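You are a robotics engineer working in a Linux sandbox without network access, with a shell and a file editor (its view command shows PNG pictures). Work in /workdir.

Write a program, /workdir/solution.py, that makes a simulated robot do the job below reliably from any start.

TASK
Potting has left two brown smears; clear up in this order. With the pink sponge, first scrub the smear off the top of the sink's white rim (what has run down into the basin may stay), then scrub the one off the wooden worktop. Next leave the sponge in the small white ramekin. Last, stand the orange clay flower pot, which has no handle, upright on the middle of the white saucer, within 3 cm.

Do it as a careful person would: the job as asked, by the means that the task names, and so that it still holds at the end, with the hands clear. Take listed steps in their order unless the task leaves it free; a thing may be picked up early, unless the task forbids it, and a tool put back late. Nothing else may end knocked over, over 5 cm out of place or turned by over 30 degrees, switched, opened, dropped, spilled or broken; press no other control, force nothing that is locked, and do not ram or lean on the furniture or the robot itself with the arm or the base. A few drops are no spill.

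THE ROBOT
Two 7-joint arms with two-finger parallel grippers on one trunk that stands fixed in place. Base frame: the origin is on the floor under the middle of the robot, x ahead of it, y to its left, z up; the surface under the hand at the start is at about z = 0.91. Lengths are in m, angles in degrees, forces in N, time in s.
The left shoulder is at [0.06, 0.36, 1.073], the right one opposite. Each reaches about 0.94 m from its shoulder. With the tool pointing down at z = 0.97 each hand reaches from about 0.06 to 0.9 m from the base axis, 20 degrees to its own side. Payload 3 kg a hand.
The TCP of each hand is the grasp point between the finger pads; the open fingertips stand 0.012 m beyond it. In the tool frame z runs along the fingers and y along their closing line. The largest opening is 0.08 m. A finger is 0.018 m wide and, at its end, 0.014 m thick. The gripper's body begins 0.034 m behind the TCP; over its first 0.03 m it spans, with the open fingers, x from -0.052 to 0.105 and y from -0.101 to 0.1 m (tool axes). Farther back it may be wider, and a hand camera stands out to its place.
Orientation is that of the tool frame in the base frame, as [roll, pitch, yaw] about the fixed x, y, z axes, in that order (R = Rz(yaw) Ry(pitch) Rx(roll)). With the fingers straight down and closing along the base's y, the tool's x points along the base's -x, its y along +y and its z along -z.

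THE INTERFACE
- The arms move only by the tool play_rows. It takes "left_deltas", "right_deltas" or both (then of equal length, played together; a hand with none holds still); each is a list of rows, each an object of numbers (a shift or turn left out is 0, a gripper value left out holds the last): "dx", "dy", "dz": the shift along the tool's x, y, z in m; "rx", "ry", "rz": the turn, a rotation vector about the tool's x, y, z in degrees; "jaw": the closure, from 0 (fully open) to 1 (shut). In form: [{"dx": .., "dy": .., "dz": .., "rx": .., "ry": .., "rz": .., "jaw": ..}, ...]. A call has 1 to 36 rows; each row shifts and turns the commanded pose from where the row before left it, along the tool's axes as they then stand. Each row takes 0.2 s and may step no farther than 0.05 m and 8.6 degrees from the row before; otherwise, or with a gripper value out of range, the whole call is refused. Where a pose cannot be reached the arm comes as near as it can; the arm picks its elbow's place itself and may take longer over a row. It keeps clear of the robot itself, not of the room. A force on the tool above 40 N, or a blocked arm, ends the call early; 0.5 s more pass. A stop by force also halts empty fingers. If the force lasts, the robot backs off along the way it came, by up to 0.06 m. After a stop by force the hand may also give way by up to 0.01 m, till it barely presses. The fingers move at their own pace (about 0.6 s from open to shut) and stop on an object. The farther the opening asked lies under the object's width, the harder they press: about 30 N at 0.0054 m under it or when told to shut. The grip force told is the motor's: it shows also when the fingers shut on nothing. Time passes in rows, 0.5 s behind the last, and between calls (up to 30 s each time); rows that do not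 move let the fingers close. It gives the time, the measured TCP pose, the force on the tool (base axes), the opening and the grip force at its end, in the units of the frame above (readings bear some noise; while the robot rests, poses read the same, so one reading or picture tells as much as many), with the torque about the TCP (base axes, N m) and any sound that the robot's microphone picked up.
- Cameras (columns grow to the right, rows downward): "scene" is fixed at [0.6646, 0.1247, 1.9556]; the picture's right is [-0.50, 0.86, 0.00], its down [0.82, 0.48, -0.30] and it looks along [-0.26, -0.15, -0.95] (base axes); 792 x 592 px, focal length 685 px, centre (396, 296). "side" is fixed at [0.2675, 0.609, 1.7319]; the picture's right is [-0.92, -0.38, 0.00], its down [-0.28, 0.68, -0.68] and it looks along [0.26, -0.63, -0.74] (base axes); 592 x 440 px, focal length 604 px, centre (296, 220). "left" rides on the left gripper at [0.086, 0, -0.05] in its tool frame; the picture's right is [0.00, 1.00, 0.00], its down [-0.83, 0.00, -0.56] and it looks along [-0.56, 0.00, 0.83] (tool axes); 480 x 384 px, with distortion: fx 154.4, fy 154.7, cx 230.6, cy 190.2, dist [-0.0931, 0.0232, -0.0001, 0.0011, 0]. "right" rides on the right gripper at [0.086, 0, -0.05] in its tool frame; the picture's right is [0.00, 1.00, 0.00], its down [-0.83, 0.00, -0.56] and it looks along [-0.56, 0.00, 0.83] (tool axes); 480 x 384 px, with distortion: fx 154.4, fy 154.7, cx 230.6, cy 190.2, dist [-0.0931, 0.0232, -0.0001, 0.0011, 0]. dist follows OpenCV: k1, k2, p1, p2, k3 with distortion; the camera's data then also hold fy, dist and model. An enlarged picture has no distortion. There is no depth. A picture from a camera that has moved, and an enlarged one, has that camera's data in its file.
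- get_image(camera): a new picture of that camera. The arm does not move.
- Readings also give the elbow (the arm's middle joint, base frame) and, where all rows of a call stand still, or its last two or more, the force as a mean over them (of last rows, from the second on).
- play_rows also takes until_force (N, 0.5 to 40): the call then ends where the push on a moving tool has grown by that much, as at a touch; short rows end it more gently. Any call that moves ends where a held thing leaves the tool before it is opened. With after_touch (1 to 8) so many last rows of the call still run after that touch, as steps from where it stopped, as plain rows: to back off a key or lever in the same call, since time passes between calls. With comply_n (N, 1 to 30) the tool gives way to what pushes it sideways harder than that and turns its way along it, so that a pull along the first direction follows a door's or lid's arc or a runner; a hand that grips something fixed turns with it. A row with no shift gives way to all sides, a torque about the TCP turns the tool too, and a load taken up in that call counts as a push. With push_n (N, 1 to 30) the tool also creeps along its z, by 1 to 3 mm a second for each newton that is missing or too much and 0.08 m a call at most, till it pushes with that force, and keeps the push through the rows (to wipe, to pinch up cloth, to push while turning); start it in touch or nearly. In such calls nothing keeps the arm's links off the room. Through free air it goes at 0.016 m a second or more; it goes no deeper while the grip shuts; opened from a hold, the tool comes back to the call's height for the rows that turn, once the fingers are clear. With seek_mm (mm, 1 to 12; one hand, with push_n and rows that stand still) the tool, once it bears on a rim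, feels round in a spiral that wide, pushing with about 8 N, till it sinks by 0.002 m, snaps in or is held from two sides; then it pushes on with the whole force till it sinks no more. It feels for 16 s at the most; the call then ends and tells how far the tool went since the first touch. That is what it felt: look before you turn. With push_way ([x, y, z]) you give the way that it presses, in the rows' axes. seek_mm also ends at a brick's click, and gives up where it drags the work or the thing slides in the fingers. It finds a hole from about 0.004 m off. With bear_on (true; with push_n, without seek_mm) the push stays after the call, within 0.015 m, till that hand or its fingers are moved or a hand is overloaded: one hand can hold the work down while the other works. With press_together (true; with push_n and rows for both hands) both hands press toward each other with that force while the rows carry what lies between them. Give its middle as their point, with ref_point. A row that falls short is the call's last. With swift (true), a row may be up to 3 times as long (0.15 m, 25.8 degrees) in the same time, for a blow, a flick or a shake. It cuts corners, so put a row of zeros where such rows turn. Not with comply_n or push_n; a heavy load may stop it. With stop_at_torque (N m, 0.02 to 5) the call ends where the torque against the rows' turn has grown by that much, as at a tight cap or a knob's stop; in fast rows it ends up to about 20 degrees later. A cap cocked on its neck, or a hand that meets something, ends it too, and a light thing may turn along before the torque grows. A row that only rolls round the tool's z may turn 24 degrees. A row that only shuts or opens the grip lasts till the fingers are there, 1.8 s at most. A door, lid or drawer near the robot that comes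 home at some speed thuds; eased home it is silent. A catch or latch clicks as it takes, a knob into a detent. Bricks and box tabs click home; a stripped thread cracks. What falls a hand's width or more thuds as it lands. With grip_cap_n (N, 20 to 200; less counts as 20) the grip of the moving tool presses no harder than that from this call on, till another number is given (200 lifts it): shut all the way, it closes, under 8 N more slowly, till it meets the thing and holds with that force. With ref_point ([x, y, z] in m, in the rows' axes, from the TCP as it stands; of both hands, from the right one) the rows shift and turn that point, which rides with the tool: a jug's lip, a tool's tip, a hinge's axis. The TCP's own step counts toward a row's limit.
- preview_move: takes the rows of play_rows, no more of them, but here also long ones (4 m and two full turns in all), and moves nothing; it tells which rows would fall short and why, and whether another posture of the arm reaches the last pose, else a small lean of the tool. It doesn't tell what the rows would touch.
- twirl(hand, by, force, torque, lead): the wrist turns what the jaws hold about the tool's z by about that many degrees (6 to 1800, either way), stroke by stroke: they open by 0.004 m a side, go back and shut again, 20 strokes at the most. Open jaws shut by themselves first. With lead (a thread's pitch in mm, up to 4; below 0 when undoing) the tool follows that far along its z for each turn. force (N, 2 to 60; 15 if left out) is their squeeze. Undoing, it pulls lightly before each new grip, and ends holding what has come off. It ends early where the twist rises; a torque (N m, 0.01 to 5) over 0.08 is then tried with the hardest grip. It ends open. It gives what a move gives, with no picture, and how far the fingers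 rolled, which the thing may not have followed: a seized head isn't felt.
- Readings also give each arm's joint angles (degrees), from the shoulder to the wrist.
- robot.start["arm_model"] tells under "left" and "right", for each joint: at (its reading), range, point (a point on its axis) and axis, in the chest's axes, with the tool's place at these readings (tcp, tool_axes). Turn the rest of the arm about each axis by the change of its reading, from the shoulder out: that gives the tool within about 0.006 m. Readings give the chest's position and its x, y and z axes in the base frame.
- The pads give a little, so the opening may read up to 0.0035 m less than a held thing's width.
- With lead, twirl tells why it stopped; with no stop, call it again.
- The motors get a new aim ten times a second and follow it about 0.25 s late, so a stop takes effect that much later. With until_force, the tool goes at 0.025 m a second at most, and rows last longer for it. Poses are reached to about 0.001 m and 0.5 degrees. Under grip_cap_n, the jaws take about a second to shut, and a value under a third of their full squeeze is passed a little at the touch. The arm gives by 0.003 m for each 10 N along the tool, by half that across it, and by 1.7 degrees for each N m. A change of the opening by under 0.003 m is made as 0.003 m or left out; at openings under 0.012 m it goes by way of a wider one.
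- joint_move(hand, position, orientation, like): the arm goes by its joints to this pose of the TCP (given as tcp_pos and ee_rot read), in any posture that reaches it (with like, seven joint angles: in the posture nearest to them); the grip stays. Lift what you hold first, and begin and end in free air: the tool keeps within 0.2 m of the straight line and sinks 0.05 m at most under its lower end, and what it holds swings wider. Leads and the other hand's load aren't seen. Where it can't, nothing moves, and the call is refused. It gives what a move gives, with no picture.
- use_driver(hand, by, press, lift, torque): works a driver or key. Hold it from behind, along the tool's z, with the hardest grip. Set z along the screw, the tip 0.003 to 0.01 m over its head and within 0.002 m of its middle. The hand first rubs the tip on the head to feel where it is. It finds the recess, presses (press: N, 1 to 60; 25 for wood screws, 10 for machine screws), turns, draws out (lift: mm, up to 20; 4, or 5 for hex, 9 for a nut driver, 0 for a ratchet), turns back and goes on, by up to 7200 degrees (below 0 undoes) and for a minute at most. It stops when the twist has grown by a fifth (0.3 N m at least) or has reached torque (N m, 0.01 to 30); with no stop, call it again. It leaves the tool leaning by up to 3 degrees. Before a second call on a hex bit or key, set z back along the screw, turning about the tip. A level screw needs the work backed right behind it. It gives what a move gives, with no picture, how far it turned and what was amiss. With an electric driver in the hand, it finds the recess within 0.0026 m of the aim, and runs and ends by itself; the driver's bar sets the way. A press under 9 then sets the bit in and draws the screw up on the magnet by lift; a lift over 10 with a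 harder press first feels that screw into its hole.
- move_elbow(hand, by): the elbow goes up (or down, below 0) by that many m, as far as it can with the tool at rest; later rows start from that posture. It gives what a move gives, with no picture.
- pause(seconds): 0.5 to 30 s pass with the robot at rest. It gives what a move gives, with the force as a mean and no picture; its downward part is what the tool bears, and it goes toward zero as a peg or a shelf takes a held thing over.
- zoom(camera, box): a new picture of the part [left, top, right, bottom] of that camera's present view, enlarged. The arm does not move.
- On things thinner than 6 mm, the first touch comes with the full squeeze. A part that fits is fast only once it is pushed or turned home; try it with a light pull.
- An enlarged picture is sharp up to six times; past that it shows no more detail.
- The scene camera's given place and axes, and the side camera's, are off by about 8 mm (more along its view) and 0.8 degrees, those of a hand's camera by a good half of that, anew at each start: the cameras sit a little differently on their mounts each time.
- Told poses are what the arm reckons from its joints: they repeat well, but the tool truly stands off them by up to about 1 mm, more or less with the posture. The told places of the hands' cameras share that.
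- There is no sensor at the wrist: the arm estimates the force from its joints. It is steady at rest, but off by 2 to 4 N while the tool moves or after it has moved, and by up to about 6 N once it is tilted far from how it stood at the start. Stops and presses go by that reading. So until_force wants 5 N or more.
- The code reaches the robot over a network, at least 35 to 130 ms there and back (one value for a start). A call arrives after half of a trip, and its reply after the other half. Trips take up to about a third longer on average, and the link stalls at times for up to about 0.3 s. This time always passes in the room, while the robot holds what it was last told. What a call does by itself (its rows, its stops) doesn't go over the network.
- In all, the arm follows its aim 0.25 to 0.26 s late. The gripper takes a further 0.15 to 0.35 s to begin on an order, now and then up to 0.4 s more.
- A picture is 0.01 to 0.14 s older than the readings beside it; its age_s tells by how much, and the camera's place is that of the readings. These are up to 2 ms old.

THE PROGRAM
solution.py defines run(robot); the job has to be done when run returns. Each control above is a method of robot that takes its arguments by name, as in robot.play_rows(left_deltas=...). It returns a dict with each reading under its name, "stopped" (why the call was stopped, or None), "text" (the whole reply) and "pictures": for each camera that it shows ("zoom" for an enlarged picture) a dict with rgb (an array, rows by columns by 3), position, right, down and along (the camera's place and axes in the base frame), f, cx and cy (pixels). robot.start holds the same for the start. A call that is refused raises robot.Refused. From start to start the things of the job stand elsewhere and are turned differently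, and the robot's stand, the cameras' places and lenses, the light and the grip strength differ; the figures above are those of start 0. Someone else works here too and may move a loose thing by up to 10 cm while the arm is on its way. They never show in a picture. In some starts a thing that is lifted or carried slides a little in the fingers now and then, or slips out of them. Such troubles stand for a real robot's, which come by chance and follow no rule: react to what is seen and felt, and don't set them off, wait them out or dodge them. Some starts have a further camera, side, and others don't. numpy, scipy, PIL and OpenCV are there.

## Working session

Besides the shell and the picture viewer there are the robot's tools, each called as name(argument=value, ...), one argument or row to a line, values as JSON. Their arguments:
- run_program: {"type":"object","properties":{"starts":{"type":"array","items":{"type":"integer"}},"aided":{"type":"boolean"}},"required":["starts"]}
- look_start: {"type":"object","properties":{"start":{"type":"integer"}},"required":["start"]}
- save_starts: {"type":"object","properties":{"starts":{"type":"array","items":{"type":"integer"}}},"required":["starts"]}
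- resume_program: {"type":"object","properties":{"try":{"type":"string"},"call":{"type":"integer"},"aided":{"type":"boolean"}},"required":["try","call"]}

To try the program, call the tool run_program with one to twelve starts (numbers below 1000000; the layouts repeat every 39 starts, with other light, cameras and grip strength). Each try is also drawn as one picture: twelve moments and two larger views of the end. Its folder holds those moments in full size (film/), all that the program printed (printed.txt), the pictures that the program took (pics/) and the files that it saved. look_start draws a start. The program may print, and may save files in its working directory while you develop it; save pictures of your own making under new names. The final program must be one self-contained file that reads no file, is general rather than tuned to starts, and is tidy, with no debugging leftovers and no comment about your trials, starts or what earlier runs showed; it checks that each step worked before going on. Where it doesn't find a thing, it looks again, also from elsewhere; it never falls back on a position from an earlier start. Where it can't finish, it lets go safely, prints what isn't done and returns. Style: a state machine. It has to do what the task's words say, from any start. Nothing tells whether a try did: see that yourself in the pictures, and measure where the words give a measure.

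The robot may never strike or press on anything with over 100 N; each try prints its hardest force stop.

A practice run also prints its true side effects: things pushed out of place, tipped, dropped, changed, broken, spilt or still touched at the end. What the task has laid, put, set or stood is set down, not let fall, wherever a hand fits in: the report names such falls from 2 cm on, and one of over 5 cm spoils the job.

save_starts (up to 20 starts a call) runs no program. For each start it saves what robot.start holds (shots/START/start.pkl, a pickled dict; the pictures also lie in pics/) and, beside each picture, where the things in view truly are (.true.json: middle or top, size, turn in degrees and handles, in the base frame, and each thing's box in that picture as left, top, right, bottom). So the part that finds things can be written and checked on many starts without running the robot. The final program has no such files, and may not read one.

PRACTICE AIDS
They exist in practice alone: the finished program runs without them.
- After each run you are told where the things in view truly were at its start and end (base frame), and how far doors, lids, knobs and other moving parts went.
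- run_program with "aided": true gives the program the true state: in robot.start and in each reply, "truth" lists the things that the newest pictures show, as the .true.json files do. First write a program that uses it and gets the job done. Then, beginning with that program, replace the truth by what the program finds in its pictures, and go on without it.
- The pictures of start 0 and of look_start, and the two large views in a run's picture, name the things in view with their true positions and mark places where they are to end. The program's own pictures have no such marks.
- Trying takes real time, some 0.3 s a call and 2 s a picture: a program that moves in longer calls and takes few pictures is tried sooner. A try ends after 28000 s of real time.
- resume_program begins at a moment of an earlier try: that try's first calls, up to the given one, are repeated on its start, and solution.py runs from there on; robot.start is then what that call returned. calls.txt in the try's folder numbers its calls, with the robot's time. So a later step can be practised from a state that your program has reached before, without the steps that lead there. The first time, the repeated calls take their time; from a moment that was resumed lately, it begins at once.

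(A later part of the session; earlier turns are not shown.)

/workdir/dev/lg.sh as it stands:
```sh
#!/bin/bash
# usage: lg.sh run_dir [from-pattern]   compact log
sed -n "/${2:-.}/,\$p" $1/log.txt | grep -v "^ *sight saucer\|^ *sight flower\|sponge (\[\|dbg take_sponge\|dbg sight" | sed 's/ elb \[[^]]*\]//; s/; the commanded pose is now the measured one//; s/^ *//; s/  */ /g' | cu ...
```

```bash
cd /workdir; cat dev/src/b_view.py dev/src/b_zcal.py dev/src/c_round.py dev/src/d_sponge.py
```

```text
# ---------------------------------------------------------------- pictures

class View:
    """One picture: its geometry and what colour each pixel has. `opening` is given for the hand camera's."""

    def __init__(self, picture, opening=None):
        self.log = np.log(cv2.GaussianBlur(np.asarray(picture["rgb"], np.float32), (0, 0), 0.6) + 8)
        self.chroma = self.log[..., :2] - self.log[..., 1:]
        self.told_position = np.array(picture["position"], float)
        self.told_axes = np.array([picture[key] for key in ("right", "down", "along")], float)
        self.focal = np.array([picture["f"], picture.get("fy", picture["f"])])
        self.centre = np.array([picture["cx"], picture["cy"]])
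        self.distortion = np.array(picture.get("dist", np.zeros(5)), float)
        self.opening = opening
        self.remount(np.zeros(6))

    def remount(self, mount):
        """Apply the mount's error: a rotation vector and a shift, both in the camera's axes."""
        self.axes = Rotation.from_rotvec(mount[:3]).as_matrix() @ self.told_axes
        self.position = self.told_position + mount[3:] @ self.told_axes

    def interpret(self, mount, wood):
        """Sort the pixels by their tint against the wood's, and mask the hand out."""
        self.remount(mount)
        self.red, self.yellow = np.moveaxis(self.chroma - wood, -1, 0)
        self.warmth = self.red - 0.55 * self.yellow
        woody = (np.abs(self.red) < 0.1) & (np.abs(self.yellow) < 0.15)
        self.light = self.log[..., 0] - np.median(self.log[..., 0][woody] if woody.any() else self.log[..., 0])
        self.colours = {
            "pink": (self.warmth > 0.4) & (self.yellow < -0.42),
            "clay": (self.warmth > 0.16) & (self.yellow > -0.34),
            "white": (self.red < -0.13) & (self.yellow < -0.2) & (self.light > -0.75),
            "wood": (np.abs(self.warmth) < 0.11) & (self.light > -0.9) & (self.yellow > -0.3),
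        }
        self.open = np.ones(woody.shape, bool) if self.opening is None else self.beside_hand()
        return self

    def beside_hand(self):
        hand = np.zeros(self.log.shape[:2], np.uint8)
        along = np.array([-0.56, 0.0, 0.83])
        in_tool = np.array([[0.0, 1.0, 0.0], [-along[2], 0.0, along[0]], along])
        for box in finger_boxes(self.opening):
            points = self.told_position + (corners(*box) - CAMERA) @ in_tool.T @ self.told_axes
            cv2.fillConvexPoly(hand, cv2.convexHull(self.pixels(points).astype(np.int32)), 1)
        hand[int(self.centre[1] + 0.8 * self.focal[1]):] = 1
        hand[0], hand[:, 0], hand[:, -1] = 1, 1, 1
        return cv2.dilate(hand, np.ones((9, 9), np.uint8)) == 0

    def slopes(self, points):
        """Where points lie in the ideal, undistorted picture of focal length 1."""
        seen = (points - self.position) @ self.axes.T
        return np.clip(seen[..., :2] / np.maximum(seen[..., 2:], 1e-4), -9, 9)

    def pixels(self, points):
        x, y = np.moveaxis(self.slopes(points), -1, 0)
        k1, k2, p1, p2, k3 = self.distortion
        r2 = x * x + y * y
        radial = 1 + r2 * (k1 + r2 * (k2 + r2 * k3))
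        bent = np.stack([x * radial + 2 * p1 * x * y + p2 * (r2 + 2 * x * x),
                         y * radial + 2 * p2 * x * y + p1 * (r2 + 2 * y * y)], -1)
        return self.centre + self.focal * bent

    def undistort(self, pixels):
        lens = np.array([[self.focal[0], 0, self.centre[0]], [0, self.focal[1], self.centre[1]], [0, 0, 1]])
        until = (cv2.TERM_CRITERIA_COUNT, 30, 0)
        pixels = np.asarray(pixels, float).reshape(-1, 1, 2)
        return cv2.undistortPointsIter(pixels, lens, self.distortion, None, None, until)[:, 0]

    def on_plane(self, slopes, z):
        """Where the rays with these slopes meet the level plane at height z."""
        rays = at_height(slopes, 1.0) @ self.axes
        return self.position[:2] + rays[..., :2] * (z - self.position[2]) / np.minimum(rays[..., 2:], -1e-3)

    def sample(self, points, *layers):
        """The layers' values at a 2-D array of points; 0 outside the picture."""
        where = self.pixels(points).astype(np.float32)
        return [cv2.remap(np.asarray(layer, np.float32), where, None, cv2.INTER_LINEAR) for layer in layers]

    def near_side(self, colour):
        """The pixels of the largest patch of a colour that lie on the camera's side of the fingers."""
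        pixels = self.colours[colour].copy()
        pixels[int(self.centre[1] + 0.25 * self.focal[1]):] = False
        return largest_patch(pixels)

    def clear_of(self, *colours):
        """The pixels that show neither the hand nor anything of these colours."""
        hidden = np.zeros(self.open.shape, np.uint8)
        for colour in colours:
            hidden |= cv2.morphologyEx(self.colours[colour].astype(np.uint8), cv2.MORPH_OPEN, np.ones((3, 3), np.uint8))
        return self.open & (cv2.dilate(hidden, np.ones((7, 7), np.uint8)) == 0)


def wood_tint(views):
    """The commonest warm tint in these views, which is the worktop's."""
    tints = np.concatenate([view.chroma[::3, ::3].reshape(-1, 2) for view in views])
    tints = tints[(tints[:, 0] > 0.12) & (tints[:, 1] > 0.2)]
    tint = np.median(tints, axis=0)
    for reach in (0.15, 0.1, 0.1):
        tint = np.median(tints[np.linalg.norm(tints - tint, axis=1) < reach], axis=0)
    return tint


# ---------------------------------------------------------------- the camera's mount

def grain(view, grid):
    """The worktop's grain as seen from straight above, and where the view shows it."""
    flat = view.open & ~view.colours["white"] & (view.warmth < 0.22) & (view.light > -1.3)
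    seen, shade = view.sample(grid.at(WORKTOP), flat, view.log[..., 1])
    seen = cv2.erode((seen > 0.99).astype(np.float32), grid.disc(0.012))
    fine, coarse = (cv2.GaussianBlur(shade * seen, (0, 0), size) / (cv2.GaussianBlur(seen, (0, 0), size) + 1e-3)
                    for size in (0.0015 / grid.cell, 0.006 / grid.cell))
    return np.tanh((fine - coarse) / 0.03) * seen, seen


def matching_patches(first, second, grid, search):
    """Patches of grain that two views share: their place in each, and how firmly they fix it."""
    half, reach = int(0.03 / grid.cell), int(search / grid.cell)
    margin = half + reach
    for row, column in itertools.product(*(range(margin, size - margin, half) for size in grid.x.shape)):
        patch = np.s_[row - half:row + half + 1, column - half:column + half + 1]
        if np.mean(first[1][patch] * second[1][patch]) < 0.6:
            continue
        window = second[0][row - margin:row + margin + 1, column - margin:column + margin + 1]
        likeness = cv2.matchTemplate(window, first[0][patch], cv2.TM_CCORR_NORMED)
        i, j = np.unravel_index(np.argmax(likeness), likeness.shape)
        if likeness[i, j] < 0.55 or not (0 < i < 2 * reach and 0 < j < 2 * reach):
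            continue
        peak = likeness[i - 1:i + 2, j - 1:j + 2]
        twist = (peak[0, 2] + peak[2, 0] - peak[0, 0] - peak[2, 2]) / 4
        bend = np.array([[-np.diff(peak[:, 1], 2)[0], twist], [twist, -np.diff(peak[1], 2)[0]]])
        if np.linalg.eigvalsh(bend)[0] > 1e-3:
            shift = np.linalg.solve(bend, [(peak[2, 1] - peak[0, 1]) / 2, (peak[1, 2] - peak[1, 0]) / 2])
            here = grid.xy[row, column]
            yield here, here + (shift + (i - reach, j - reach)) * grid.cell, np.linalg.cholesky(bend)


def calibrate(views):
    """The mount's error that makes the worktop's grain coincide in all views."""
    grid = Grid((0.15, -0.5), (0.95, 0.15), 0.002)
    spread_of_mount = np.array([0.01] * 3 + [0.005] * 3)
    mount = np.zeros(6)
    for search, tolerance in ((0.03, 0.6), (0.008, 0.2)):
        grains = [grain(view, grid) for view in views]
        pairs = []
        for a, b in itertools.combinations(range(len(views)), 2):
            found = list(matching_patches(grains[a], grains[b], grid, search))
            if found:
                in_a, in_b, firmness = map(np.array, zip(*found))
                pairs.append((views[a], views[a].slopes(at_height(in_a, WORKTOP)),
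                              views[b], views[b].slopes(at_height(in_b, WORKTOP)), firmness))

        def misfit(guess):
            for view in views:
                view.remount(guess)
            gaps = [1000 * np.einsum("ni,nij->nj", a.on_plane(in_a, WORKTOP) - b.on_plane(in_b, WORKTOP), firmness)
                    for a, in_a, b, in_b, firmness in pairs]
            return np.concatenate([gap.ravel() for gap in gaps] + [0.3 * tolerance * guess / spread_of_mount])

        for loss in ("soft_l1", "cauchy"):
            mount = least_squares(misfit, mount, loss=loss, f_scale=tolerance, x_scale=spread_of_mount).x
    if np.sum(np.abs(misfit(mount)) < 2 * tolerance) < 300:
        raise NotFound("grain of the worktop")
    return mount


# ---------------------------------------------------------------- finding the round things

def unhidden(view, kind):
    return view.clear_of("pink") if kind.colour == "clay" else view.clear_of("pink", "clay")


def round_scores(views, kind, grid, base=WORKTOP):
    """For each cell, how much the views look as if the thing stood there (0 to 1)."""
    spokes = heading(np.arange(0, 360, 10.0))
    total, weight = 0.0, 0.0
    for view in views:
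        seen, shade, colour = view.sample(grid.at(base + kind.height), unhidden(view, kind),
                                          view.log @ kind.contrast, view.colours[kind.colour])
        seen = cv2.erode(seen, np.ones((3, 3)))
        slope = np.stack(np.gradient(cv2.GaussianBlur(shade, (0, 0), 0.0015 / grid.cell), grid.cell), -1)
        slope *= (seen / np.sqrt(np.sum(slope ** 2, -1) + 12 ** 2))[..., None]
        step = cover = 0.0
        for spoke in spokes:
            outward = np.maximum(slope @ spoke, 0) ** 2
            step = step + shifted(outward, spoke * kind.edge / grid.cell)
            cover = cover + shifted(seen, spoke * kind.edge / grid.cell)
        disc = grid.disc(2 * kind.edge).astype(np.float32)
        filled, shown = (cv2.filter2D(layer, -1, disc / disc.sum()) for layer in (colour * seen, seen))
        total = total + step * filled / np.maximum(shown, 0.03)
        weight = weight + cover
    return total / np.maximum(weight, 0.3 * len(spokes) * len(views))


def shifted(layer, cells):
    """The layer as it is that many cells farther on."""
    shift = np.float32([[1, 0, -cells[1]], [0, 1, -cells[0]]])
    return cv2.warpAffine(layer.astype(np.float32), shift, layer.shape[::-1])


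def lip_points(view, kind, centre, reach, base=WORKTOP):
    """Points of the step round the lip, within `reach` of where a thing at `centre` would show it."""
    offsets = np.linspace(-reach - 0.002, reach + 0.002, 41)
    spokes = heading(np.arange(0, 360, 4.0))
    points = at_height(centre + spokes[:, None] * (kind.edge + offsets)[:, None], base + kind.height)
    seen, shade = view.sample(points, unhidden(view, kind), view.log @ kind.contrast)
    pitch = offsets[1] - offsets[0]
    step = ndimage.gaussian_filter(shade, (0.7, 0.0007 / pitch), order=(0, 1), mode=("wrap", "nearest")) / pitch
    step *= ndimage.minimum_filter1d(seen, 3, axis=1) > 0.9
    best = np.argmax(step * np.exp(-0.5 * (offsets / reach) ** 2), axis=1)
    for _ in range(6):
        best = np.clip(best, 1, len(offsets) - 2)
        near = np.take_along_axis(step, best[:, None] + [-1, 0, 1], 1)
        best = best + np.argmax(near, axis=1) - 1
    bend = near[:, 0] - 2 * near[:, 1] + near[:, 2]
    good = (near.min(axis=1) > 0) & (near[:, 1] > 15) & (np.argmax(near, axis=1) == 1) & (bend < 0)
    radii = kind.edge + offsets[best[good]] + 0.5 * pitch * (near[good, 0] - near[good, 2]) / bend[good]
    return centre + spokes[good] * radii[:, None]


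def fit_round(views, kind, centre, base=WORKTOP):
    """The middle of the lip's circle, and the share of that circle which the views bear out."""
    for reach in (0.005, 0.003):
        points = np.concatenate([lip_points(view, kind, centre, reach, base) for view in views])
        if len(points) < 12:
            return centre, 0.0
        fit = least_squares(lambda c: 1000 * (np.linalg.norm(points - c, axis=1) - kind.edge), centre,
                            loss="cauchy", f_scale=1.0, x_scale=0.001)
        centre = fit.x
    arms = (points - centre)[np.abs(fit.fun) < 2.0]
    return centre, len(set(np.degrees(np.arctan2(arms[:, 1], arms[:, 0])) // 6)) / 60


# ---------------------------------------------------------------- fitting shapes to outlines

# `size` is the length, width and height as the sponge lies; `yaw` is the direction of its length.
Sponge = namedtuple("Sponge", "centre yaw size misfit")
# `foot` is the middle of the pot's underside; `tilt` is a level rotation vector.
Pot = namedtuple("Pot", "foot tilt misfit")
Outline = namedtuple("Outline", "view slopes extents unhidden")
AROUND = heading(np.arange(0, 360, 7.5))


def outline(view, colour):
    """The largest patch of a colour: how far it extends each way, and whether it truly ends there."""
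    mask = (view.colours[colour] & view.open).astype(np.uint8)
    for operation in (cv2.MORPH_CLOSE, cv2.MORPH_OPEN):
        mask = cv2.morphologyEx(mask, operation, np.ones((3, 3), np.uint8))
    contour = max(cv2.findContours(mask, cv2.RETR_EXTERNAL, cv2.CHAIN_APPROX_NONE)[0], key=cv2.contourArea, default=None)
    if contour is None or cv2.contourArea(contour) < 40:
        return None
    pixels = contour[:, 0]
    inner = cv2.erode(view.open.astype(np.uint8), np.ones((5, 5), np.uint8))[pixels[:, 1], pixels[:, 0]] > 0
    slopes = view.undistort(pixels)
    reach = slopes @ AROUND.T
    return Outline(view, slopes, reach.max(axis=0), inner[reach.argmax(axis=0)])


def outline_gaps(outlines, points):
    """How far (mm) the hull of the points stands out over the outlines, each way in each view."""
    return np.concatenate([((found.view.slopes(points) @ AROUND.T).max(axis=0) - found.extents)[found.unhidden]
                           * 1000 * ((points.mean(axis=0) - found.view.position) @ found.view.axes[2])
                           for found in outlines])


def sponge_points(centre, yaw, size):
    """Points whose hull is the sponge, a box with rounded edges."""
    half = size / 2 + 0.0005
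    box = np.concatenate([corners(bevel - half, half - bevel) for bevel in 0.002 * (1 - np.eye(3))])
    return centre + Rotation.from_euler("z", yaw, degrees=True).apply(box)


def fit_sponge(views, floors_near):
    """The pose in which the sponge, resting on one of its faces, best fills its outline in the views."""
    outlines = [found for view in views if (found := outline(view, "pink")) and found.unhidden.mean() > 0.4]
    if not outlines:
        return None
    best = max(outlines, key=lambda found: found.unhidden.mean() * len(found.slopes))
    fits = []
    for floor, order in itertools.product((WORKTOP, RIM, WORKTOP + RAMEKIN.height, BASIN), ([0, 1, 2], [0, 2, 1], [1, 2, 0])):
        size = SPONGE[order]
        z = floor + size[2] / 2
        start = best.view.on_plane(best.slopes, z).mean(axis=0)
        if not np.any(np.abs(floors_near(start) - floor) < 0.002):
            continue

        def gaps(guess):
            return outline_gaps(outlines, sponge_points(at_height(guess, z), guess[2], size))

        yaw = min(range(0, 180, 15), key=lambda turn: np.std(gaps([*start, turn])))
        fit = least_squares(gaps, [*start, yaw], loss="soft_l1", f_scale=0.7, x_scale=[0.001, 0.001, 1])
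        fits.append(Sponge(at_height(fit.x, z), fit.x[2], size, np.mean(np.abs(fit.fun))))
    return min(fits, key=lambda fit: fit.misfit, default=None)


def pot_points(foot, tilt):
    """Points on the pot, ring by ring from its foot up."""
    rings = [at_height(AROUND[::2] * np.interp(z, (0, POT.height), (POT_FOOT, POT.radius)), z)
             for z in (0, POT.height / 2, POT.height)]
    return foot + Rotation.from_rotvec([*tilt, 0]).apply(np.concatenate(rings))


def fit_pot(view, foot, tilt):
    """The pot that best fills its outline in a close view, starting from a guess; None if it does not show."""
    found = outline(view, "clay")
    if found is None or found.unhidden.mean() < 0.4:
        return None
    slack = np.array([0.002] * 3 + [0.04] * 2)

    def gaps(off):
        return np.concatenate([outline_gaps([found], pot_points(foot + off[:3], tilt + off[3:])), off / slack])

    off = np.zeros(5)
    for tolerance in (5.0, 0.7):
        fit = least_squares(gaps, off, loss="cauchy", f_scale=tolerance, x_scale=slack)
        off = fit.x
    return Pot(foot + off[:3], tilt + off[3:], np.median(np.abs(fit.fun[:-5])))
```

```bash
cd /workdir; cat dev/src/e_room.py dev/src/f_arm.py; cat dev/hook.py dev/fault.py dev/build.sh
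```

```text
# ---------------------------------------------------------------- the room

def layers(views, points, values, usable=lambda view: view.open):
    """What each view shows at the points, stacked; NaN where it does not see them."""
    stack = []
    for view in views:
        seen, value = view.sample(points, usable(view), values(view))
        stack.append(np.where(seen > 0.99, value, np.nan))
    return np.array(stack)


def median_of(stack, least=1, upper=False):
    """The lower or upper median over the views that see a point; 0 where fewer than `least` do."""
    count = np.sum(np.isfinite(stack), axis=0)
    middle = np.take_along_axis(np.sort(stack, axis=0), np.maximum(count - 1 + upper, 0)[None] // 2, 0)[0]
    return np.where(count >= least, middle, 0.0)


class Room:
    """The worktop, the sink on its left and all that stands there, as a map of heights."""

    LEDGE = 0.14  # the sink's back ledge, which bears the plug and the taps
    TALL = 1.6

    def __init__(self, views):
        self.grid = Grid((0.1, -0.65), (1.1, 0.6), 0.003)
        self.things = {}
        self.astray = None  # a thing that has left its place and is not yet found again
        self.trace_edges(views)
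        along, across = self.measure(self.grid.xy)
        self.worktop = (along > self.front) & (along < self.back) & (across < 0)
        self.built = np.where(self.worktop, WORKTOP, 0.0)
        self.built[(along > self.front - 0.03) & (across >= 0)] = RIM
        self.built[(along > self.front + 0.01) & (across > RIM_WIDTH)] = BASIN
        self.built[(along > self.back - self.LEDGE) & (across > RIM_WIDTH)] = RIM + 0.05
        self.built[(along > self.back - 1.5 * self.LEDGE) & (across > 0.2) | (along >= self.back)] = self.TALL
        self.clutter = np.zeros_like(self.built)
        self.littered = np.zeros_like(self.worktop)

    def trace_edges(self, views):
        """Find the rim's outer edge, and the worktop's front and back."""
        grid = self.grid
        wood = layers(views, grid.at(WORKTOP), lambda view: view.colours["wood"] & (view.yellow > -0.17))
        wood = largest_patch(grid.opened(median_of(wood, 2) > 0.5, 0.018))
        white = median_of(layers(views, grid.at(RIM), lambda view: view.colours["white"])) > 0.5
        plain = median_of(layers(views, grid.at(WORKTOP), lambda view: view.colours["wood"]), upper=True) > 0.5
        last_wood = np.where(largest_patch(grid.opened(plain, 0.012)), grid.y, -np.inf).max(axis=1)
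        first_white = np.where(white & (grid.y > last_wood[:, None] - 0.005), grid.y, np.inf).min(axis=1)
        rows = wood.any(axis=1) & (first_white < last_wood + 0.03)
        if rows.sum() * grid.cell < 0.25:
            raise NotFound("rim of the sink")
        x, y = grid.x[rows, 0], first_white[rows]
        line = least_squares(lambda p: p[0] + p[1] * (x - x.mean()) - y, [np.median(y), 0.0],
                             loss="cauchy", f_scale=0.0015).x
        self.origin = np.array([x.mean(), line[0]])
        self.yaw = np.degrees(np.arctan(line[1]))
        self.axes = heading([self.yaw, self.yaw + 90])
        along, across = self.measure(grid.xy)
        strip = wood & (across > -0.25) & (across < -0.02)
        columns = strip.any(axis=0)
        self.front = np.percentile(np.where(strip, along, np.inf).min(axis=0)[columns], 30)
        self.back = self.front + WORKTOP_DEPTH

    def measure(self, xy):
        """How far points lie along the rim, and across it from its outer edge toward the basin."""
        return np.moveaxis((np.asarray(xy)[..., :2] - self.origin) @ self.axes.T, -1, 0)

    def place(self, along, across):
        return self.origin + np.stack(np.broadcast_arrays(along, across), -1) @ self.axes

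    def base(self, kind, centre):
        """The height that a round thing at `centre` stands on."""
        on_saucer = kind is POT and SAUCER in self.things and distance(centre, self.things[SAUCER]) < SAUCER.radius
        return WORKTOP + on_saucer * FLOOR_THICKNESS

    def floors_near(self, xy):
        return np.unique(self.heights(clutter=False)[self.grid.distance(xy) < 0.02])

    def sight(self, kind, views, near=None):
        """Where the views show a round thing: still at `near`, else round it, or anywhere; None if nowhere."""
        grid, base = self.grid, WORKTOP
        if near is not None:
            grid, base = Grid.around(near, 0.18, 0.002), self.base(kind, near)
            centre, share = fit_round(views, kind, near, base)
            if share > 0.45 and distance(centre, near) < 0.004:
                return centre
        cells = self.grid.index(grid.xy)
        possible = self.worktop[cells] & (self.clutter[cells] < WORKTOP + 0.05) & (self.measure(grid.xy)[1] < -0.02)
        for other, centre in self.things.items():
            if other is not kind and other.colour == kind.colour:
                possible &= grid.distance(centre) > other.radius + kind.radius - 0.01
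        scores = round_scores(views, kind, grid, base) * possible
        best = np.unravel_index(np.argmax(scores), scores.shape)
        if scores[best] < 0.5:
            return None
        centre, share = fit_round(views, kind, grid.xy[best], self.base(kind, grid.xy[best]))
        return centre if share > 0.25 else None

    def align(self, view):
        """The mount's error that makes a fixed camera's view show the round things at their places."""
        shifts = []
        for kind, centre in self.things.items():
            grid = Grid.around(centre, kind.radius + 0.05, 0.002)
            scores = round_scores([view], kind, grid) * (grid.distance(centre) < 0.045)
            shifts.append(centre - grid.xy[np.unravel_index(np.argmax(scores), scores.shape)])
        return np.concatenate([np.zeros(3), view.told_axes @ at_height(np.median(shifts, axis=0), 0)])

    def vacated(self, kind, view):
        """Whether the view shows bare wood where a round thing should stand."""
        centre = self.things[kind]
        grid = Grid.around(centre, kind.radius, 0.003)
        wood, = view.sample(grid.at(self.base(kind, centre) + kind.height / 2), view.colours["wood"])
        self.dbg = kind.name, round(float(wood[grid.distance(centre) < 0.7 * kind.radius].mean()), 2)
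        return wood[grid.distance(centre) < 0.7 * kind.radius].mean() > 0.15

    def carve(self, views, flat):
        """Map the things that are no part of the job: they reach up to where a view sees wood past them."""
        solid = self.worktop & ~flat & (self.measure(self.grid.xy)[0] < self.back - 0.015)
        for kind, centre in self.things.items():
            solid &= self.grid.distance(centre) > kind.radius + 0.015
        wood = layers(views, self.grid.at(WORKTOP + 0.003), lambda view: view.colours["wood"])
        self.littered = solid & (np.sum(wood < 0.5, axis=0) >= np.sum(wood >= 0.5, axis=0))
        bare = [cv2.erode((view.colours["wood"] & view.open).astype(np.uint8), np.ones((2, 2), np.uint8)) for view in views]
        clutter = np.zeros(solid.shape, np.float32)
        for z in np.arange(WORKTOP, WORKTOP + 0.26, 0.015):
            for view, wood in zip(views, bare):
                solid &= view.sample(self.grid.at(z), wood)[0] < 0.5
            solid = self.grid.opened(solid, 0.012)
            clutter[solid] = z + 0.015
        self.clutter = cv2.dilate(clutter, self.grid.disc(0.03))

    def heights(self, without=(), clutter=True):
        heights = np.maximum(self.built, self.clutter * clutter)
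        for kind, centre in self.things.items():
            if kind not in without:
                covered = self.grid.distance(centre) < kind.radius + 0.004 * (kind is POT) + 0.1 * (kind is self.astray)
                heights[covered] = np.maximum(heights[covered], self.base(kind, centre) + kind.height)
        return heights.astype(np.float32)

    # ------------------------------------------------------------ smears

    def in_sight(self, view, points):
        """Whether no round thing stands between the camera and the points."""
        free = np.ones(points.shape[:-1], bool)
        for kind, centre in self.things.items():
            for share in (0.0, 0.33, 0.67, 1.0):
                rise = (WORKTOP + share * kind.height - points[..., 2:]) / (view.position[2] - points[..., 2:])
                free &= distance(points + np.maximum(rise, 0) * (view.position - points), centre) > kind.radius + 0.005
        return free

    def stain(self, views, points):
        """How much browner than the surface at large each view shows the points; NaN where they are hidden."""
        stack = layers(views, points, lambda view: (view.red + view.yellow) / 2, lambda view: view.clear_of("pink"))
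        for view, layer in zip(views, stack):
            layer[~self.in_sight(view, points)] = np.nan
        return stack

    def worktop_smear(self, views):
        """The points of the largest flat brown patch on the worktop."""
        points = self.grid.at(WORKTOP)
        brown = (median_of(self.stain(views, points), 2, upper=True) > 0.16) & self.worktop
        brown &= median_of(layers(views, points, lambda view: view.yellow - 0.55 * view.red), 2, upper=True) > 0
        brown &= self.measure(points)[1] < -0.01
        return self.grid.xy[largest_patch(self.grid.opened(brown, 0.012))]

    def worktop_rest(self, views, smear):
        """The brown points in and round a smear's place, and the share of that place which was seen."""
        grid = Grid(smear.min(axis=0) - 0.045, smear.max(axis=0) + 0.045, 0.001)
        along, across = self.measure(grid.xy)
        stack = self.stain(views, grid.at(WORKTOP))
        stack[:, (along < self.front + 0.006) | (across > -0.008) | (self.clutter[self.grid.index(grid.xy)] > 0)] = np.nan
        for layer in stack:
            if np.isfinite(layer).any():
                layer -= np.nanmedian(layer)
        elsewhere = np.ones(grid.x.shape, bool)
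        elsewhere[grid.index(smear)] = False
        seen = np.isfinite(stack).any(axis=0)[~elsewhere].mean()
        least = np.where(ndimage.distance_transform_edt(elsewhere) * grid.cell < 0.01, 0.1, 0.18)
        self.dbg = median_of(stack)
        return grid.xy[grid.opened(median_of(stack) > least, 0.002)], seen

    def rim_smear(self, views, start, end, least):
        """The places along the rim where its top is browner than bare by `least`, and the share seen."""
        along = np.arange(start, end, 0.001)
        stack = self.stain(views, at_height(self.place(along[:, None], np.arange(0.004, RIM_WIDTH - 0.003, 0.001)), RIM))
        for layer in stack:
            if np.isfinite(layer).any():
                layer -= np.nanpercentile(layer, 20)
        brown = ndimage.binary_opening(median_of(stack) > least, np.ones((3, 3)))
        self.dbg = median_of(stack)
        return along[brown.any(axis=1)], np.isfinite(stack).any(axis=0).mean()

    # ------------------------------------------------------------ keeping clear

    def lowest(self, poses, body, heights, margins):
        """For each margin and pose, the lowest TCP height that keeps the body's points that far off the heights."""
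        points = body @ np.swapaxes(tool_axes(poses), -1, -2)
        cells = self.grid.index(points[..., :2] + poses[..., None, :2])
        return [np.max(cv2.dilate(heights, self.grid.disc(2 * margin))[cells] - points[..., 2], axis=-1) + 0.8 * margin
                for margin in margins]

    def clearance(self, poses, body, floor, without=()):
        """How far the body stays from all that is higher than `floor`, up to 18 mm; minus infinity if it collides."""
        heights = self.heights(without)
        heights[heights < floor + 0.002] = 0
        margins = (0, 0.003, 0.006, 0.009, 0.012, 0.018)
        clearance = np.full(poses.shape[:-1], -np.inf)
        for margin, lowest in zip(margins, self.lowest(poses, body, heights, margins)):
            clearance[lowest <= poses[..., 2]] = margin
        return clearance

    def route(self, start, goal, body, heights, margin, stay_low):
        """Poses from above `start` to above `goal` that keep clear; with `stay_low`, rather round things than over."""
        vias = [(start[:2] + goal[:2]) / 2]
        if stay_low:
            lattice = self.grid.xy[::10, ::10][self.worktop[::10, ::10]]
            vias += list(lattice[distance(lattice, start) + distance(lattice, goal) < distance(start, goal) + 0.14])
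        count = int((distance(start, goal) + 0.002 * np.abs(goal - start)[3:].max()) / 0.012) + 4
        shares = np.linspace(0, 1, count)
        paths = np.array([np.linspace(start, goal, count)] * len(vias))
        for path, via in zip(paths, vias):
            legs = np.cumsum([0, distance(start, via) + 1e-6, distance(via, goal) + 1e-6])
            for axis in (0, 1):
                path[:, axis] = np.interp(shares * legs[-1], legs, (start[axis], via[axis], goal[axis]))
        apart = np.maximum(np.abs(shares - shares[:, None]) * (count - 1) - 1, 0) * 0.015
        lengths = distance(paths[:, 1:], paths[:, :-1]).sum(axis=1)
        for needed in self.lowest(paths, body, heights, (margin, margin / 2, 0.003)):
            levels = np.maximum(paths[..., 2], np.max(needed[:, None, :] - apart, axis=-1))
            best = np.argmin(lengths + 4 * levels.max(axis=1) + 4 * levels.mean(axis=1))
            if levels[best].max() < max(1.25, start[2], goal[2]) + 0.01:
                paths[best, :, 2] = levels[best]
                return paths[best]
        raise Setback("no free way for the hand")

    def space(self, keep_off=(), without=()):
        """For each cell, how far round it the worktop is bare and free of the points `keep_off`."""
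        bare = (np.abs(self.heights(without) - WORKTOP) < 0.002) & ~self.littered
        for points in keep_off:
            bare[self.grid.index(points)] = False
        return ndimage.distance_transform_edt(bare) * self.grid.cell

    def best_spots(self, worth, count=25):
        """The places, spread over a coarse lattice, where the map `worth` is highest."""
        worth = (worth - (self.grid.distance(SHOULDER) > 0.72))[::6, ::6]
        return self.grid.xy[::6, ::6].reshape(-1, 2)[np.argsort(-worth.ravel())[:count]]

# ---------------------------------------------------------------- the arm

class Arm:
    """One arm, moved through poses given in the base frame."""

    ROWS_PER_CALL = 36
    TURN_PER_ROW = 7.5

    def __init__(self, robot, side):
        self.robot, self.side, self.reply = robot, side, robot.start

    def read(self, name):
        return np.array(self.reply[f"{self.side}_{name}"], float)

    @property
    def axes(self):
        return Rotation.from_euler("xyz", self.read("ee_rot"), degrees=True).as_matrix()

    @property
    def pose(self):
        axes, position = self.axes, self.read("tcp_pos")
        yaw = (np.degrees(np.arctan2(-axes[0, 1], axes[1, 1])) + 150) % 360 - 150
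        return pose(position, position[2], yaw, np.degrees(np.arctan2(axes[:2, 2] @ heading(yaw), -axes[2, 2])))

    @property
    def opening(self):
        return float(self.read("opening"))

    def to_base(self, points):
        return self.read("tcp_pos") + points @ self.axes.T

    def to_tool(self, points):
        return (points - self.read("tcp_pos")) @ self.axes

    @property
    def presses(self):
        """Whether the fingers press on something."""
        return self.read("grip_force") > 0.7

    def play(self, rows, **options):
        """Play the rows; returns why they were stopped, or None."""
        self.reply = self.robot.play_rows(**{f"{self.side}_deltas": rows}, **options)
        return self.reply["stopped"]

    def rows_through(self, poses):
        path = np.array([self.pose, *poses])
        axes = np.array([self.axes, *tool_axes(path[1:])])
        shifts = np.einsum("ni,nij->nj", np.diff(path[:, :3], axis=0), axes[:-1])
        turns = Rotation.from_matrix(np.swapaxes(axes[:-1], 1, 2) @ axes[1:]).as_rotvec(degrees=True)
        return [dict(zip(("dx", "dy", "dz", "rx", "ry", "rz"), row)) for row in np.hstack([shifts, turns]).tolist()]

    def in_steps(self, waypoints, step):
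        poses = [self.pose]
        for goal in waypoints:
            way = goal - poses[-1]
            count = max(np.linalg.norm(way[:3]) / step, np.linalg.norm(way[3:]) / self.TURN_PER_ROW)
            poses.extend(np.linspace(poses[-1], goal, int(count) + 2)[1:])
        return poses[1:]

    def move(self, waypoints, step, **options):
        """Go straight from waypoint to waypoint, by at most `step` in each row; returns why it stopped, or None."""
        while len(waypoints):
            poses = self.in_steps(waypoints, step * 1.001)
            played = self.ROWS_PER_CALL
            stopped = self.play(self.rows_through(poses[:played]), **options)
            if stopped:
                # Foam is told as lost whenever it gives way, though the fingers still press on it.
                row = re.search(r"row (\d+)", stopped)
                if not (row and "left the tool" in stopped and self.presses):
                    return stopped
                played = min(int(row[1]), max(len(poses) - 1, 1))
            waypoints = poses[played:]
        return None

    def set_opening(self, opening, rows=1):
        """Bring the fingers to this opening, over so many rows."""
        closures = np.clip(1 - np.linspace(self.opening, opening, rows + 1)[1:] / FULL_OPENING, 0, 1)
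        if self.play([{"jaw": float(closure)} for closure in closures] + [{}, {}]):
            self.play([{"jaw": float(closures[-1])}, {}, {}])



# ---- dev hook (not part of the final file)
import builtins, pickle, traceback, time as _t
np.set_printoptions(precision=4, suppress=True, linewidth=200)
_LOG = open('log.txt', 'w')
_J = [None]; _N = [0]; _T = {}
def _log(*a):
    builtins.print(*a, file=_LOG, flush=True)
def print(*a):
    j = _J[0]; _log('%6.1f' % j.arm.reply['clock'], *a)
def _short(v):
    if isinstance(v, np.ndarray) and v.size > 8: return 'arr%s med|.|=%.3f max=%.3f' % (v.shape, np.median(np.abs(v)), v.max())
    return str(v).replace('\n', ' ').replace('array', '')
def _setattr(self, k, v):
    if k == 'dbg' and isinstance(v, tuple) and len(v) == 2 and isinstance(v[0], str) and v[1] < .03: return
    if k == 'dbg':
        fr = traceback.extract_stack()[-2]; _log('         dbg', fr.name, _short(v))
        if isinstance(v, np.ndarray) and v.ndim == 2: np.save('map%03d_%s.npy' % (_N[0], fr.name), v.astype(np.float32))
    object.__setattr__(self, k, v)
Job.__setattr__ = _setattr; Room.__setattr__ = _setattr
def _picture(self):
    r = self.robot.get_image(camera='right'); _N[0] += 1
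    s = ''
    for t in r.get('truth') or []:
        n = t['name']
        if n in ('pink sponge', 'ramekin', 'flower pot', 'saucer'):
            c = np.array(t['centre'])
            if n not in _T or np.linalg.norm(c - _T[n]) > .0025: s += ' %s%s%s' % (n[-6:], t['centre'], ' tilt %s' % t['tilt'] if t.get('tilt') else '')
            _T[n] = c
    pickle.dump(dict(pic=r['pictures']['right'], read=dict(self.arm.reply, pictures=None, truth=r.get('truth')), mount=self.mount, wood=self.wood), open('v%03d.pkl' % _N[0], 'wb'))
    _log('       pic', _N[0], np.round(self.arm.pose, 3).tolist(), 'op', self.arm.opening, 'gf', self.arm.read('grip_force'), 'F', self.arm.read('force'), 'elb', np.round(self.arm.read('elbow'), 2), s)
    return View(r['pictures']['right'], self.arm.opening)
Job.picture = _picture
_sight = Room.sight
def _sight2(self, kind, views, near=None):
    f = _sight(self, kind, views, near)
    _log('         sight', kind.name, None if f is None else (np.round(f, 4).tolist(), 'err', np.round((f - _T[kind.name][:2]) * 1000, 1).tolist() if kind.name in _T else ''))
    return f
Room.sight = _sight2
_fs = fit_sponge
def fit_sponge(views, floors):
    f = _fs(views, floors); _log('         sponge', f and (np.round(f.centre, 4).tolist(), round(float(f.yaw), 1), f.size[2], round(float(f.misfit), 2))); return f
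_play = Arm.play
def _play2(self, rows, **o):
    s = _play(self, rows, **o)
    if s: _log('         STOP', s, self.pose, self.read('force'), self.opening, self.read('grip_force'))
    return s
Arm.play = _play2
def run(robot):
    _J[0] = Job(robot); t = _t.process_time()
    try: _J[0].run()
    except Exception:
        _log(traceback.format_exc()); builtins.print(traceback.format_exc()[-600:])
    j = _J[0]
    builtins.print('done', sorted(s.name for s in j.done), 'visits', {k.name: v for k, v in j.visits.items() if v > 1}, 'cpu %.0f' % (_t.process_time() - t))


# ---- fault injection (dev only)
_F = {}
def _arm_faults(robot):
    key = '%.3f %.3f' % tuple(robot.start['right_tcp_pos'][:2])
    _F['list'] = [dict(f) for f in _FAULTS.get(key, [])]; _log('faults', _F['list'])
_state = [None]
_pr = print
def print(*a):
    if a and a[0] in State.__members__: _state[0] = a[0]
    _pr(*a)
_play3 = Arm.play
def _play4(self, rows, **o):
    j = _J[0]
    for f in _F.get('list', []):
        if f['what'] != 'drop' or f.get('done') or f['state'] != _state[0] or self.side != 'right' or 'dx' not in rows[0]: continue
        f['n'] = f.get('n', 0) + 1
        if f['n'] < f.get('call', 1): continue
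        f['done'] = True
        if f['what'] == 'drop':
            k = max(1, int(len(rows) * f['at'])); _play3(self, rows[:k], **o)
            jaw = 1.0 if self.opening < .016 else 1 - SPONGE_SQUEEZED / .08
            self.reply = self.robot.play_rows(right_deltas=[{'jaw': .6 if jaw == 1 else .2}, {}, {}, {}] + [{'dz': -f.get('up', .008) / 2}] * 2)
            self.reply = self.robot.play_rows(right_deltas=[{'jaw': jaw}, {}, {}])
            _log('   FAULT drop', self.pose, self.opening, self.read('grip_force'))
            return 'stopped in row %d (right hand): the held thing left the tool' % k
    return _play3(self, rows, **o)
Arm.play = _play4
for _name in [s.name for s in State if s.name not in ('FINISH', 'RECOVER')]:
    def _wrap(name, inner):
        def outer(self):
            for f in _F.get('list', []):
                if f['what'] == 'belief' and f['state'] == name and not f.get('done'):
                    f['done'] = True; k = dict(pot=POT, saucer=SAUCER, ramekin=RAMEKIN)[f['kind']]
                    self.room.things[k] = self.room.things[k] + f['by']; _log('   FAULT belief', f)
            return inner(self)
        return outer
    setattr(Job, _name.lower(), _wrap(_name, getattr(Job, _name.lower())))
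Job.__dict__
_run0 = run
def run(robot):
    _arm_faults(robot); _run0(robot)
#!/bin/bash
cd /workdir
if [ "$1" = final ]; then cat dev/src/*.py > solution.py; else cat dev/src/*.py dev/hook.py > solution.py; fi
python3 -m py_compile solution.py && wc -l solution.py
```

```bash
cd /workdir; dev/lg.sh runs/017_start33 TAKE_POT | head -120; cat runs/017_start33/printed.txt | tail -20
```

```text
124.5 TAKE_POT
pic 20 [0.507, -0.192, 1.06, -59.9, 0.1] op 0.036 gf 0.1 F [-0.2 -0.6 0.6] 
pic 21 [0.459, -0.095, 1.01, 19.9, 22.1] op 0.036 gf 0.2 F [-0.7 -1. 0.9] 
dbg take_pot (([-0.0013, -0.001 , 0.0006]), (([-0.0022, 0.0011]), np.float64(0.41386498810867034)))
pic 22 [0.459, -0.095, 0.979, 19.962, 22.1] op 0.036 gf 0.0 F [-0.6 -1.7 1. ] 
dbg take_pot (([-0.0006, -0.001 , -0.0001]), (([-0.0273, -0.0232]), np.float64(0.32045765224183664)))
pic 23 [0.459, -0.096, 0.993, 19.974, 21.7] op 0.0056 gf 45.1 F [-0.1 -0.6 -1.4] er pot[0.476, -0.13, 0.963] tilt 2
dbg note_hang (([ 0.0218, -0.0373, 0.067 ]), ([ 0.5568, -1.922 ]), np.float64(0.2152794517133049))
140.5 STAND_POT
FAULT drop [ 0.5532 -0.0877 1.0008 19.9743 21.8002] 0.003 44.7
pic 24 [0.728, -0.073, 1.02, 19.588, 22.001] op 0.003 gf 45.1 F [-6.4 2.1 9.6] er pot[0.726, -0.111, 0.965] tilt 30 saucer[0.824, -0.116, 0.921]
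dbg check_load 0.531986531986532
dbg note_hang (([ 0.0672, -0.0291, 0.0691]), ([-3.6602, 30.6538]), np.float64(0.27186038877023966))
pic 25 [0.772, -0.114, 1.042, 0.301, 0.3] op 0.003 gf 44.8 F [ 0.1 1.5 -0.6] er pot[0.74, -0.148, 0.995] tilt 50
dbg check_load 0.8900605788647072
dbg note_hang (([ 0.0629, -0.0313, 0.0721]), ([ 4.7852, 49.3443]), np.float64(0.2245133887720202))
154.5 STAND_POT
pic 26 [0.816, -0.073, 1.051, 10.074, 21.8] op 0.003 gf 44.8 F [-1.5 -1.4 -2.6] er pot[0.81, -0.11, 0.995] tilt 28
dbg check_load 0.9526293697907298
dbg note_hang (([ 0.0634, -0.0317, 0.0728]), ([-0.7554, 28.0618]), np.float64(0.27977565297950596))
157.8 STAND_POT
pic 27 [0.817, -0.075, 1.051, 10.026, 21.7] op 0.003 gf 44.5 F [-1.6 -0.4 -2.2] 
dbg check_load 0.9947995404245026
dbg note_hang (([ 0.0629, -0.0312, 0.0724]), ([-1.2116, 27.9219]), np.float64(0.2581542167866472))
159.6 STAND_POT
pic 28 [0.816, -0.074, 1.051, 10.024, 22.3] op 0.003 gf 44.5 F [-0.6 -0.8 -1.4] 
dbg check_load 0.9928713828309068
dbg note_hang (([ 0.0634, -0.0316, 0.0725]), ([-0.7582, 27.4794]), np.float64(0.20275289081532596))
161.4 STAND_POT
pic 29 [0.816, -0.074, 1.052, 10.037, 21.7] op 0.003 gf 45.3 F [-0.2 0.9 -1.4] 
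dbg check_load 0.9935363054246708
dbg note_hang (([ 0.0632, -0.031 , 0.0722]), ([-0.337 , 28.3535]), np.float64(0.2419124263822394))
163.1 STAND_POT
pic 30 [0.816, -0.074, 1.051, 10.0, 22.3] op 0.003 gf 44.9 F [-0.3 0.2 -1.6] 
dbg check_load 0.9943202416918429
dbg note_hang (([ 0.0632, -0.0312, 0.0724]), ([-0.5083, 27.5146]), np.float64(0.2501642607286681))
164.9 STAND_POT
pic 31 [0.816, -0.074, 1.052, 10.011, 21.801] op 0.003 gf 45.0 F [ 0.6 0.4 -0.9] 
dbg check_load 0.9949845912139706
dbg note_hang (([ 0.0633, -0.0315, 0.0726]), ([-0.7786, 27.8873]), np.float64(0.2614216534500773))
166.7 STAND_POT
pic 32 [0.816, -0.074, 1.052, 9.962, 22.3] op 0.003 gf 45.7 F [-0.2 -1.1 -3.1] 
dbg check_load 0.9941453404152584
dbg note_hang (([ 0.0629, -0.0314, 0.0726]), ([-1.1962, 27.0357]), np.float64(0.28590120349354586))
168.4 giving up at STAND_POT
STOP stopped in row 16 (right hand): the force on the tool changed by as much as was asked; the commanded pose now lies on the row's line, as far along as the tool got [ 0.6389 -0.1272 1.019
188.9 done: scrub the smear off the sink's rim
188.9 done: scrub the smear off the worktop
188.9 done: leave the sponge in the ramekin
188.9 NOT DONE: stand the flower pot on the saucer
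done ['RIM', 'SPONGE', 'WORKTOP'] visits {'STAND_POT': 9} cpu 8
```

```bash
cd /workdir; dev/lg.sh runs/017_start35 TAKE_POT | head -90
```

```text
135.7 TAKE_POT
pic 20 [0.482, -0.148, 1.06, -60.3, -0.1] op 0.036 gf 0.2 F [ 0.3 1.8 -1.2] 
pic 21 [0.435, -0.052, 1.01, 19.937, 21.8] op 0.036 gf 0.1 F [ 0.7 0.2 -0.1] 
dbg take_pot (([ 0.0002, -0.0001, 0.0001]), (([-0.0009, -0.0047]), np.float64(0.3462130381119123)))
pic 22 [0.436, -0.051, 0.98, 19.937, 21.9] op 0.036 gf 0.1 F [0. 0.6 0.5] 
dbg take_pot (([-0.001 , -0.0021, -0.0013]), (([-0.0308, 0.0475]), np.float64(0.5443040376480257)))
pic 23 [0.435, -0.051, 0.994, 19.798, 21.904] op 0.0036 gf 36.6 F [ 0.2 0.8 -4.1] er pot[0.451, -0.085, 0.962] tilt 4
dbg note_hang (([ 0.0222, -0.0346, 0.068 ]), ([ 2.5484, -0.8599]), np.float64(0.13665477960208572))
152.5 STAND_POT
FAULT drop [ 0.6447 -0.0064 1.022 20.3 22. ] 0.0 28.8
pic 24 [0.746, 0.013, 1.015, 19.8, 21.9] op 0.0 gf 28.9 F [-0.1 0.5 -0.3] er pot[0.654, -0.041, 0.961] tilt 18
dbg check_load 0.05111891502710963
164.3 setback: the load has slipped out
164.3 RECOVER
165.9 FIND_AGAIN
pic 25 [0.706, 0.015, 1.06, 149.699, 0.1] op 0.0 gf 28.6 F [ 0.5 -0.5 -0.9] 
172.3 TAKE_POT
pic 26 [0.724, -0.04, 1.06, -0.4, 0.0] op 0.036 gf 0.2 F [ 0.5 0.2 -0.6] 
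pic 27 [0.642, 0.0, 1.01, 20.225, 22.1] op 0.036 gf 0.1 F [-0.1 -0.2 -0.2] 
dbg take_pot (([ 0.0133, -0.0003, 0.0127]), (([ 0.008 , -0.3477]), np.float64(0.3724143426756313)))
186.8 setback: the pot is no longer where it was
186.8 RECOVER
188.8 TAKE_POT
pic 28 [0.721, -0.039, 1.06, -0.299, -0.1] op 0.036 gf 0.1 F [ 0.1 -0.2 -0.6] 
pic 29 [0.641, 0.001, 1.01, 20.263, 21.9] op 0.036 gf 0.1 F [ 0. -0.8 0. ] 
dbg take_pot (([0.0131, 0.0003, 0.0125]), (([ 0.0091, -0.3455]), np.float64(0.4441762102296102)))
197.0 setback: the pot is no longer where it was
197.0 RECOVER
198.9 TAKE_POT
pic 30 [0.721, -0.04, 1.061, -0.1, -0.1] op 0.036 gf 0.1 F [-0.2 0.1 -0.5] 
pic 31 [0.641, 0.001, 1.01, 20.038, 22.1] op 0.036 gf 0.1 F [0.5 0.6 0.3] 
dbg take_pot (([ 0.0127, -0.0006, 0.0125]), (([ 0.0104, -0.3394]), np.float64(0.2097609067091326)))
207.2 setback: the pot is no longer where it was
207.2 RECOVER
209.0 TAKE_POT
pic 32 [0.722, -0.04, 1.06, -0.401, 0.1] op 0.036 gf 0.0 F [ 0.6 0.5 -1.2] 
pic 33 [0.642, 0.002, 1.011, 20.138, 22.2] op 0.036 gf 0.1 F [-0.1 -0.9 0.3] 
dbg take_pot (([ 0.0138, -0.0013, 0.0126]), (([ 0.0063, -0.3479]), np.float64(0.3361071398871349)))
217.4 setback: the pot is no longer where it was
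217.4 RECOVER
219.2 TAKE_POT
pic 34 [0.722, -0.039, 1.059, -0.398, -0.2] op 0.036 gf 0.0 F [0.1 0.8 0.1] 
pic 35 [0.64, 0.001, 1.011, 19.925, 21.9] op 0.036 gf 0.0 F [1. 0.1 0.4] 
dbg take_pot (([ 0.0136, -0.0013, 0.0125]), (([ 0.011 , -0.3428]), np.float64(0.4277041585537814)))
227.6 setback: the pot is no longer where it was
227.6 RECOVER
229.4 TAKE_POT
pic 36 [0.721, -0.038, 1.06, -0.2, 0.1] op 0.036 gf 0.0 F [-0.2 0.8 0.9] 
pic 37 [0.641, 0.003, 1.011, 19.974, 21.8] op 0.036 gf 0.1 F [ 0.6 -0.5 -0.5] 
dbg take_pot (([ 0.0138, -0.0024, 0.0125]), (([ 0.0076, -0.3436]), np.float64(0.41228307784186435)))
237.6 setback: the pot is no longer where it was
237.6 RECOVER
239.5 TAKE_POT
pic 38 [0.72, -0.038, 1.061, -0.201, 0.2] op 0.036 gf 0.0 F [ 0.3 0.3 -0.9] 
pic 39 [0.638, 0.003, 1.011, 19.938, 22.1] op 0.036 gf 0.1 F [-0.7 0.6 0.3] 
dbg take_pot (([ 0.0158, -0.0026, 0.0125]), (([ 0.0074, -0.3422]), np.float64(0.24184853197726397)))
247.7 setback: the pot is no longer where it was
247.7 RECOVER
249.5 giving up at TAKE_POT
253.6 done: scrub the smear off the sink's rim
253.6 done: scrub the smear off the worktop
253.6 done: leave the sponge in the ramekin
253.6 NOT DONE: stand the flower pot on the saucer
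```

```bash
cd /workdir; cat dev/t23.py; grep -l "left the tool" runs/01[2-6]*/log.txt | wc -l; for f in runs/01[0-6]*/log.txt; do sed -n '/TAKE_POT/,$p' $f | grep STOP | grep -v "changed by as much" | sed "s|^|$f|" | cut -c1-200; done
```

```text
# drift of held things in the tool frame (mm), per hold
import sys,glob,pickle,numpy as np
from scipy.spatial.transform import Rotation as R
for d in sys.argv[1:]:
    out=[]; ref=None
    for f in sorted(glob.glob(d+'/v*.pkl')):
        r=pickle.load(open(f,'rb'))['read']; op=r['right_opening']
        if r['right_grip_force']<.7 or op<.001: ref=None; continue
        n='flower pot' if op<.012 else 'pink sponge'
        t=[t for t in r.get('truth') or [] if t['name']==n]
        if not t: continue
        p=(np.array(t[0]['centre'])-r['right_tcp_pos'])@R.from_euler('xyz',r['right_ee_rot'],degrees=True).as_matrix()*1000
        if ref is None: ref=p; out.append('|'+n[:3]+(' op%.1f gf%.0f t%s'%(op*1000,r['right_grip_force'],t[0].get('tilt')) if op<.012 else '')); continue
        out.append('%.0f'%np.linalg.norm(p-ref)+('t%s'%t[0].get('tilt') if op<.012 else ''))
    print(d[-11:],' '.join(out))
26
```

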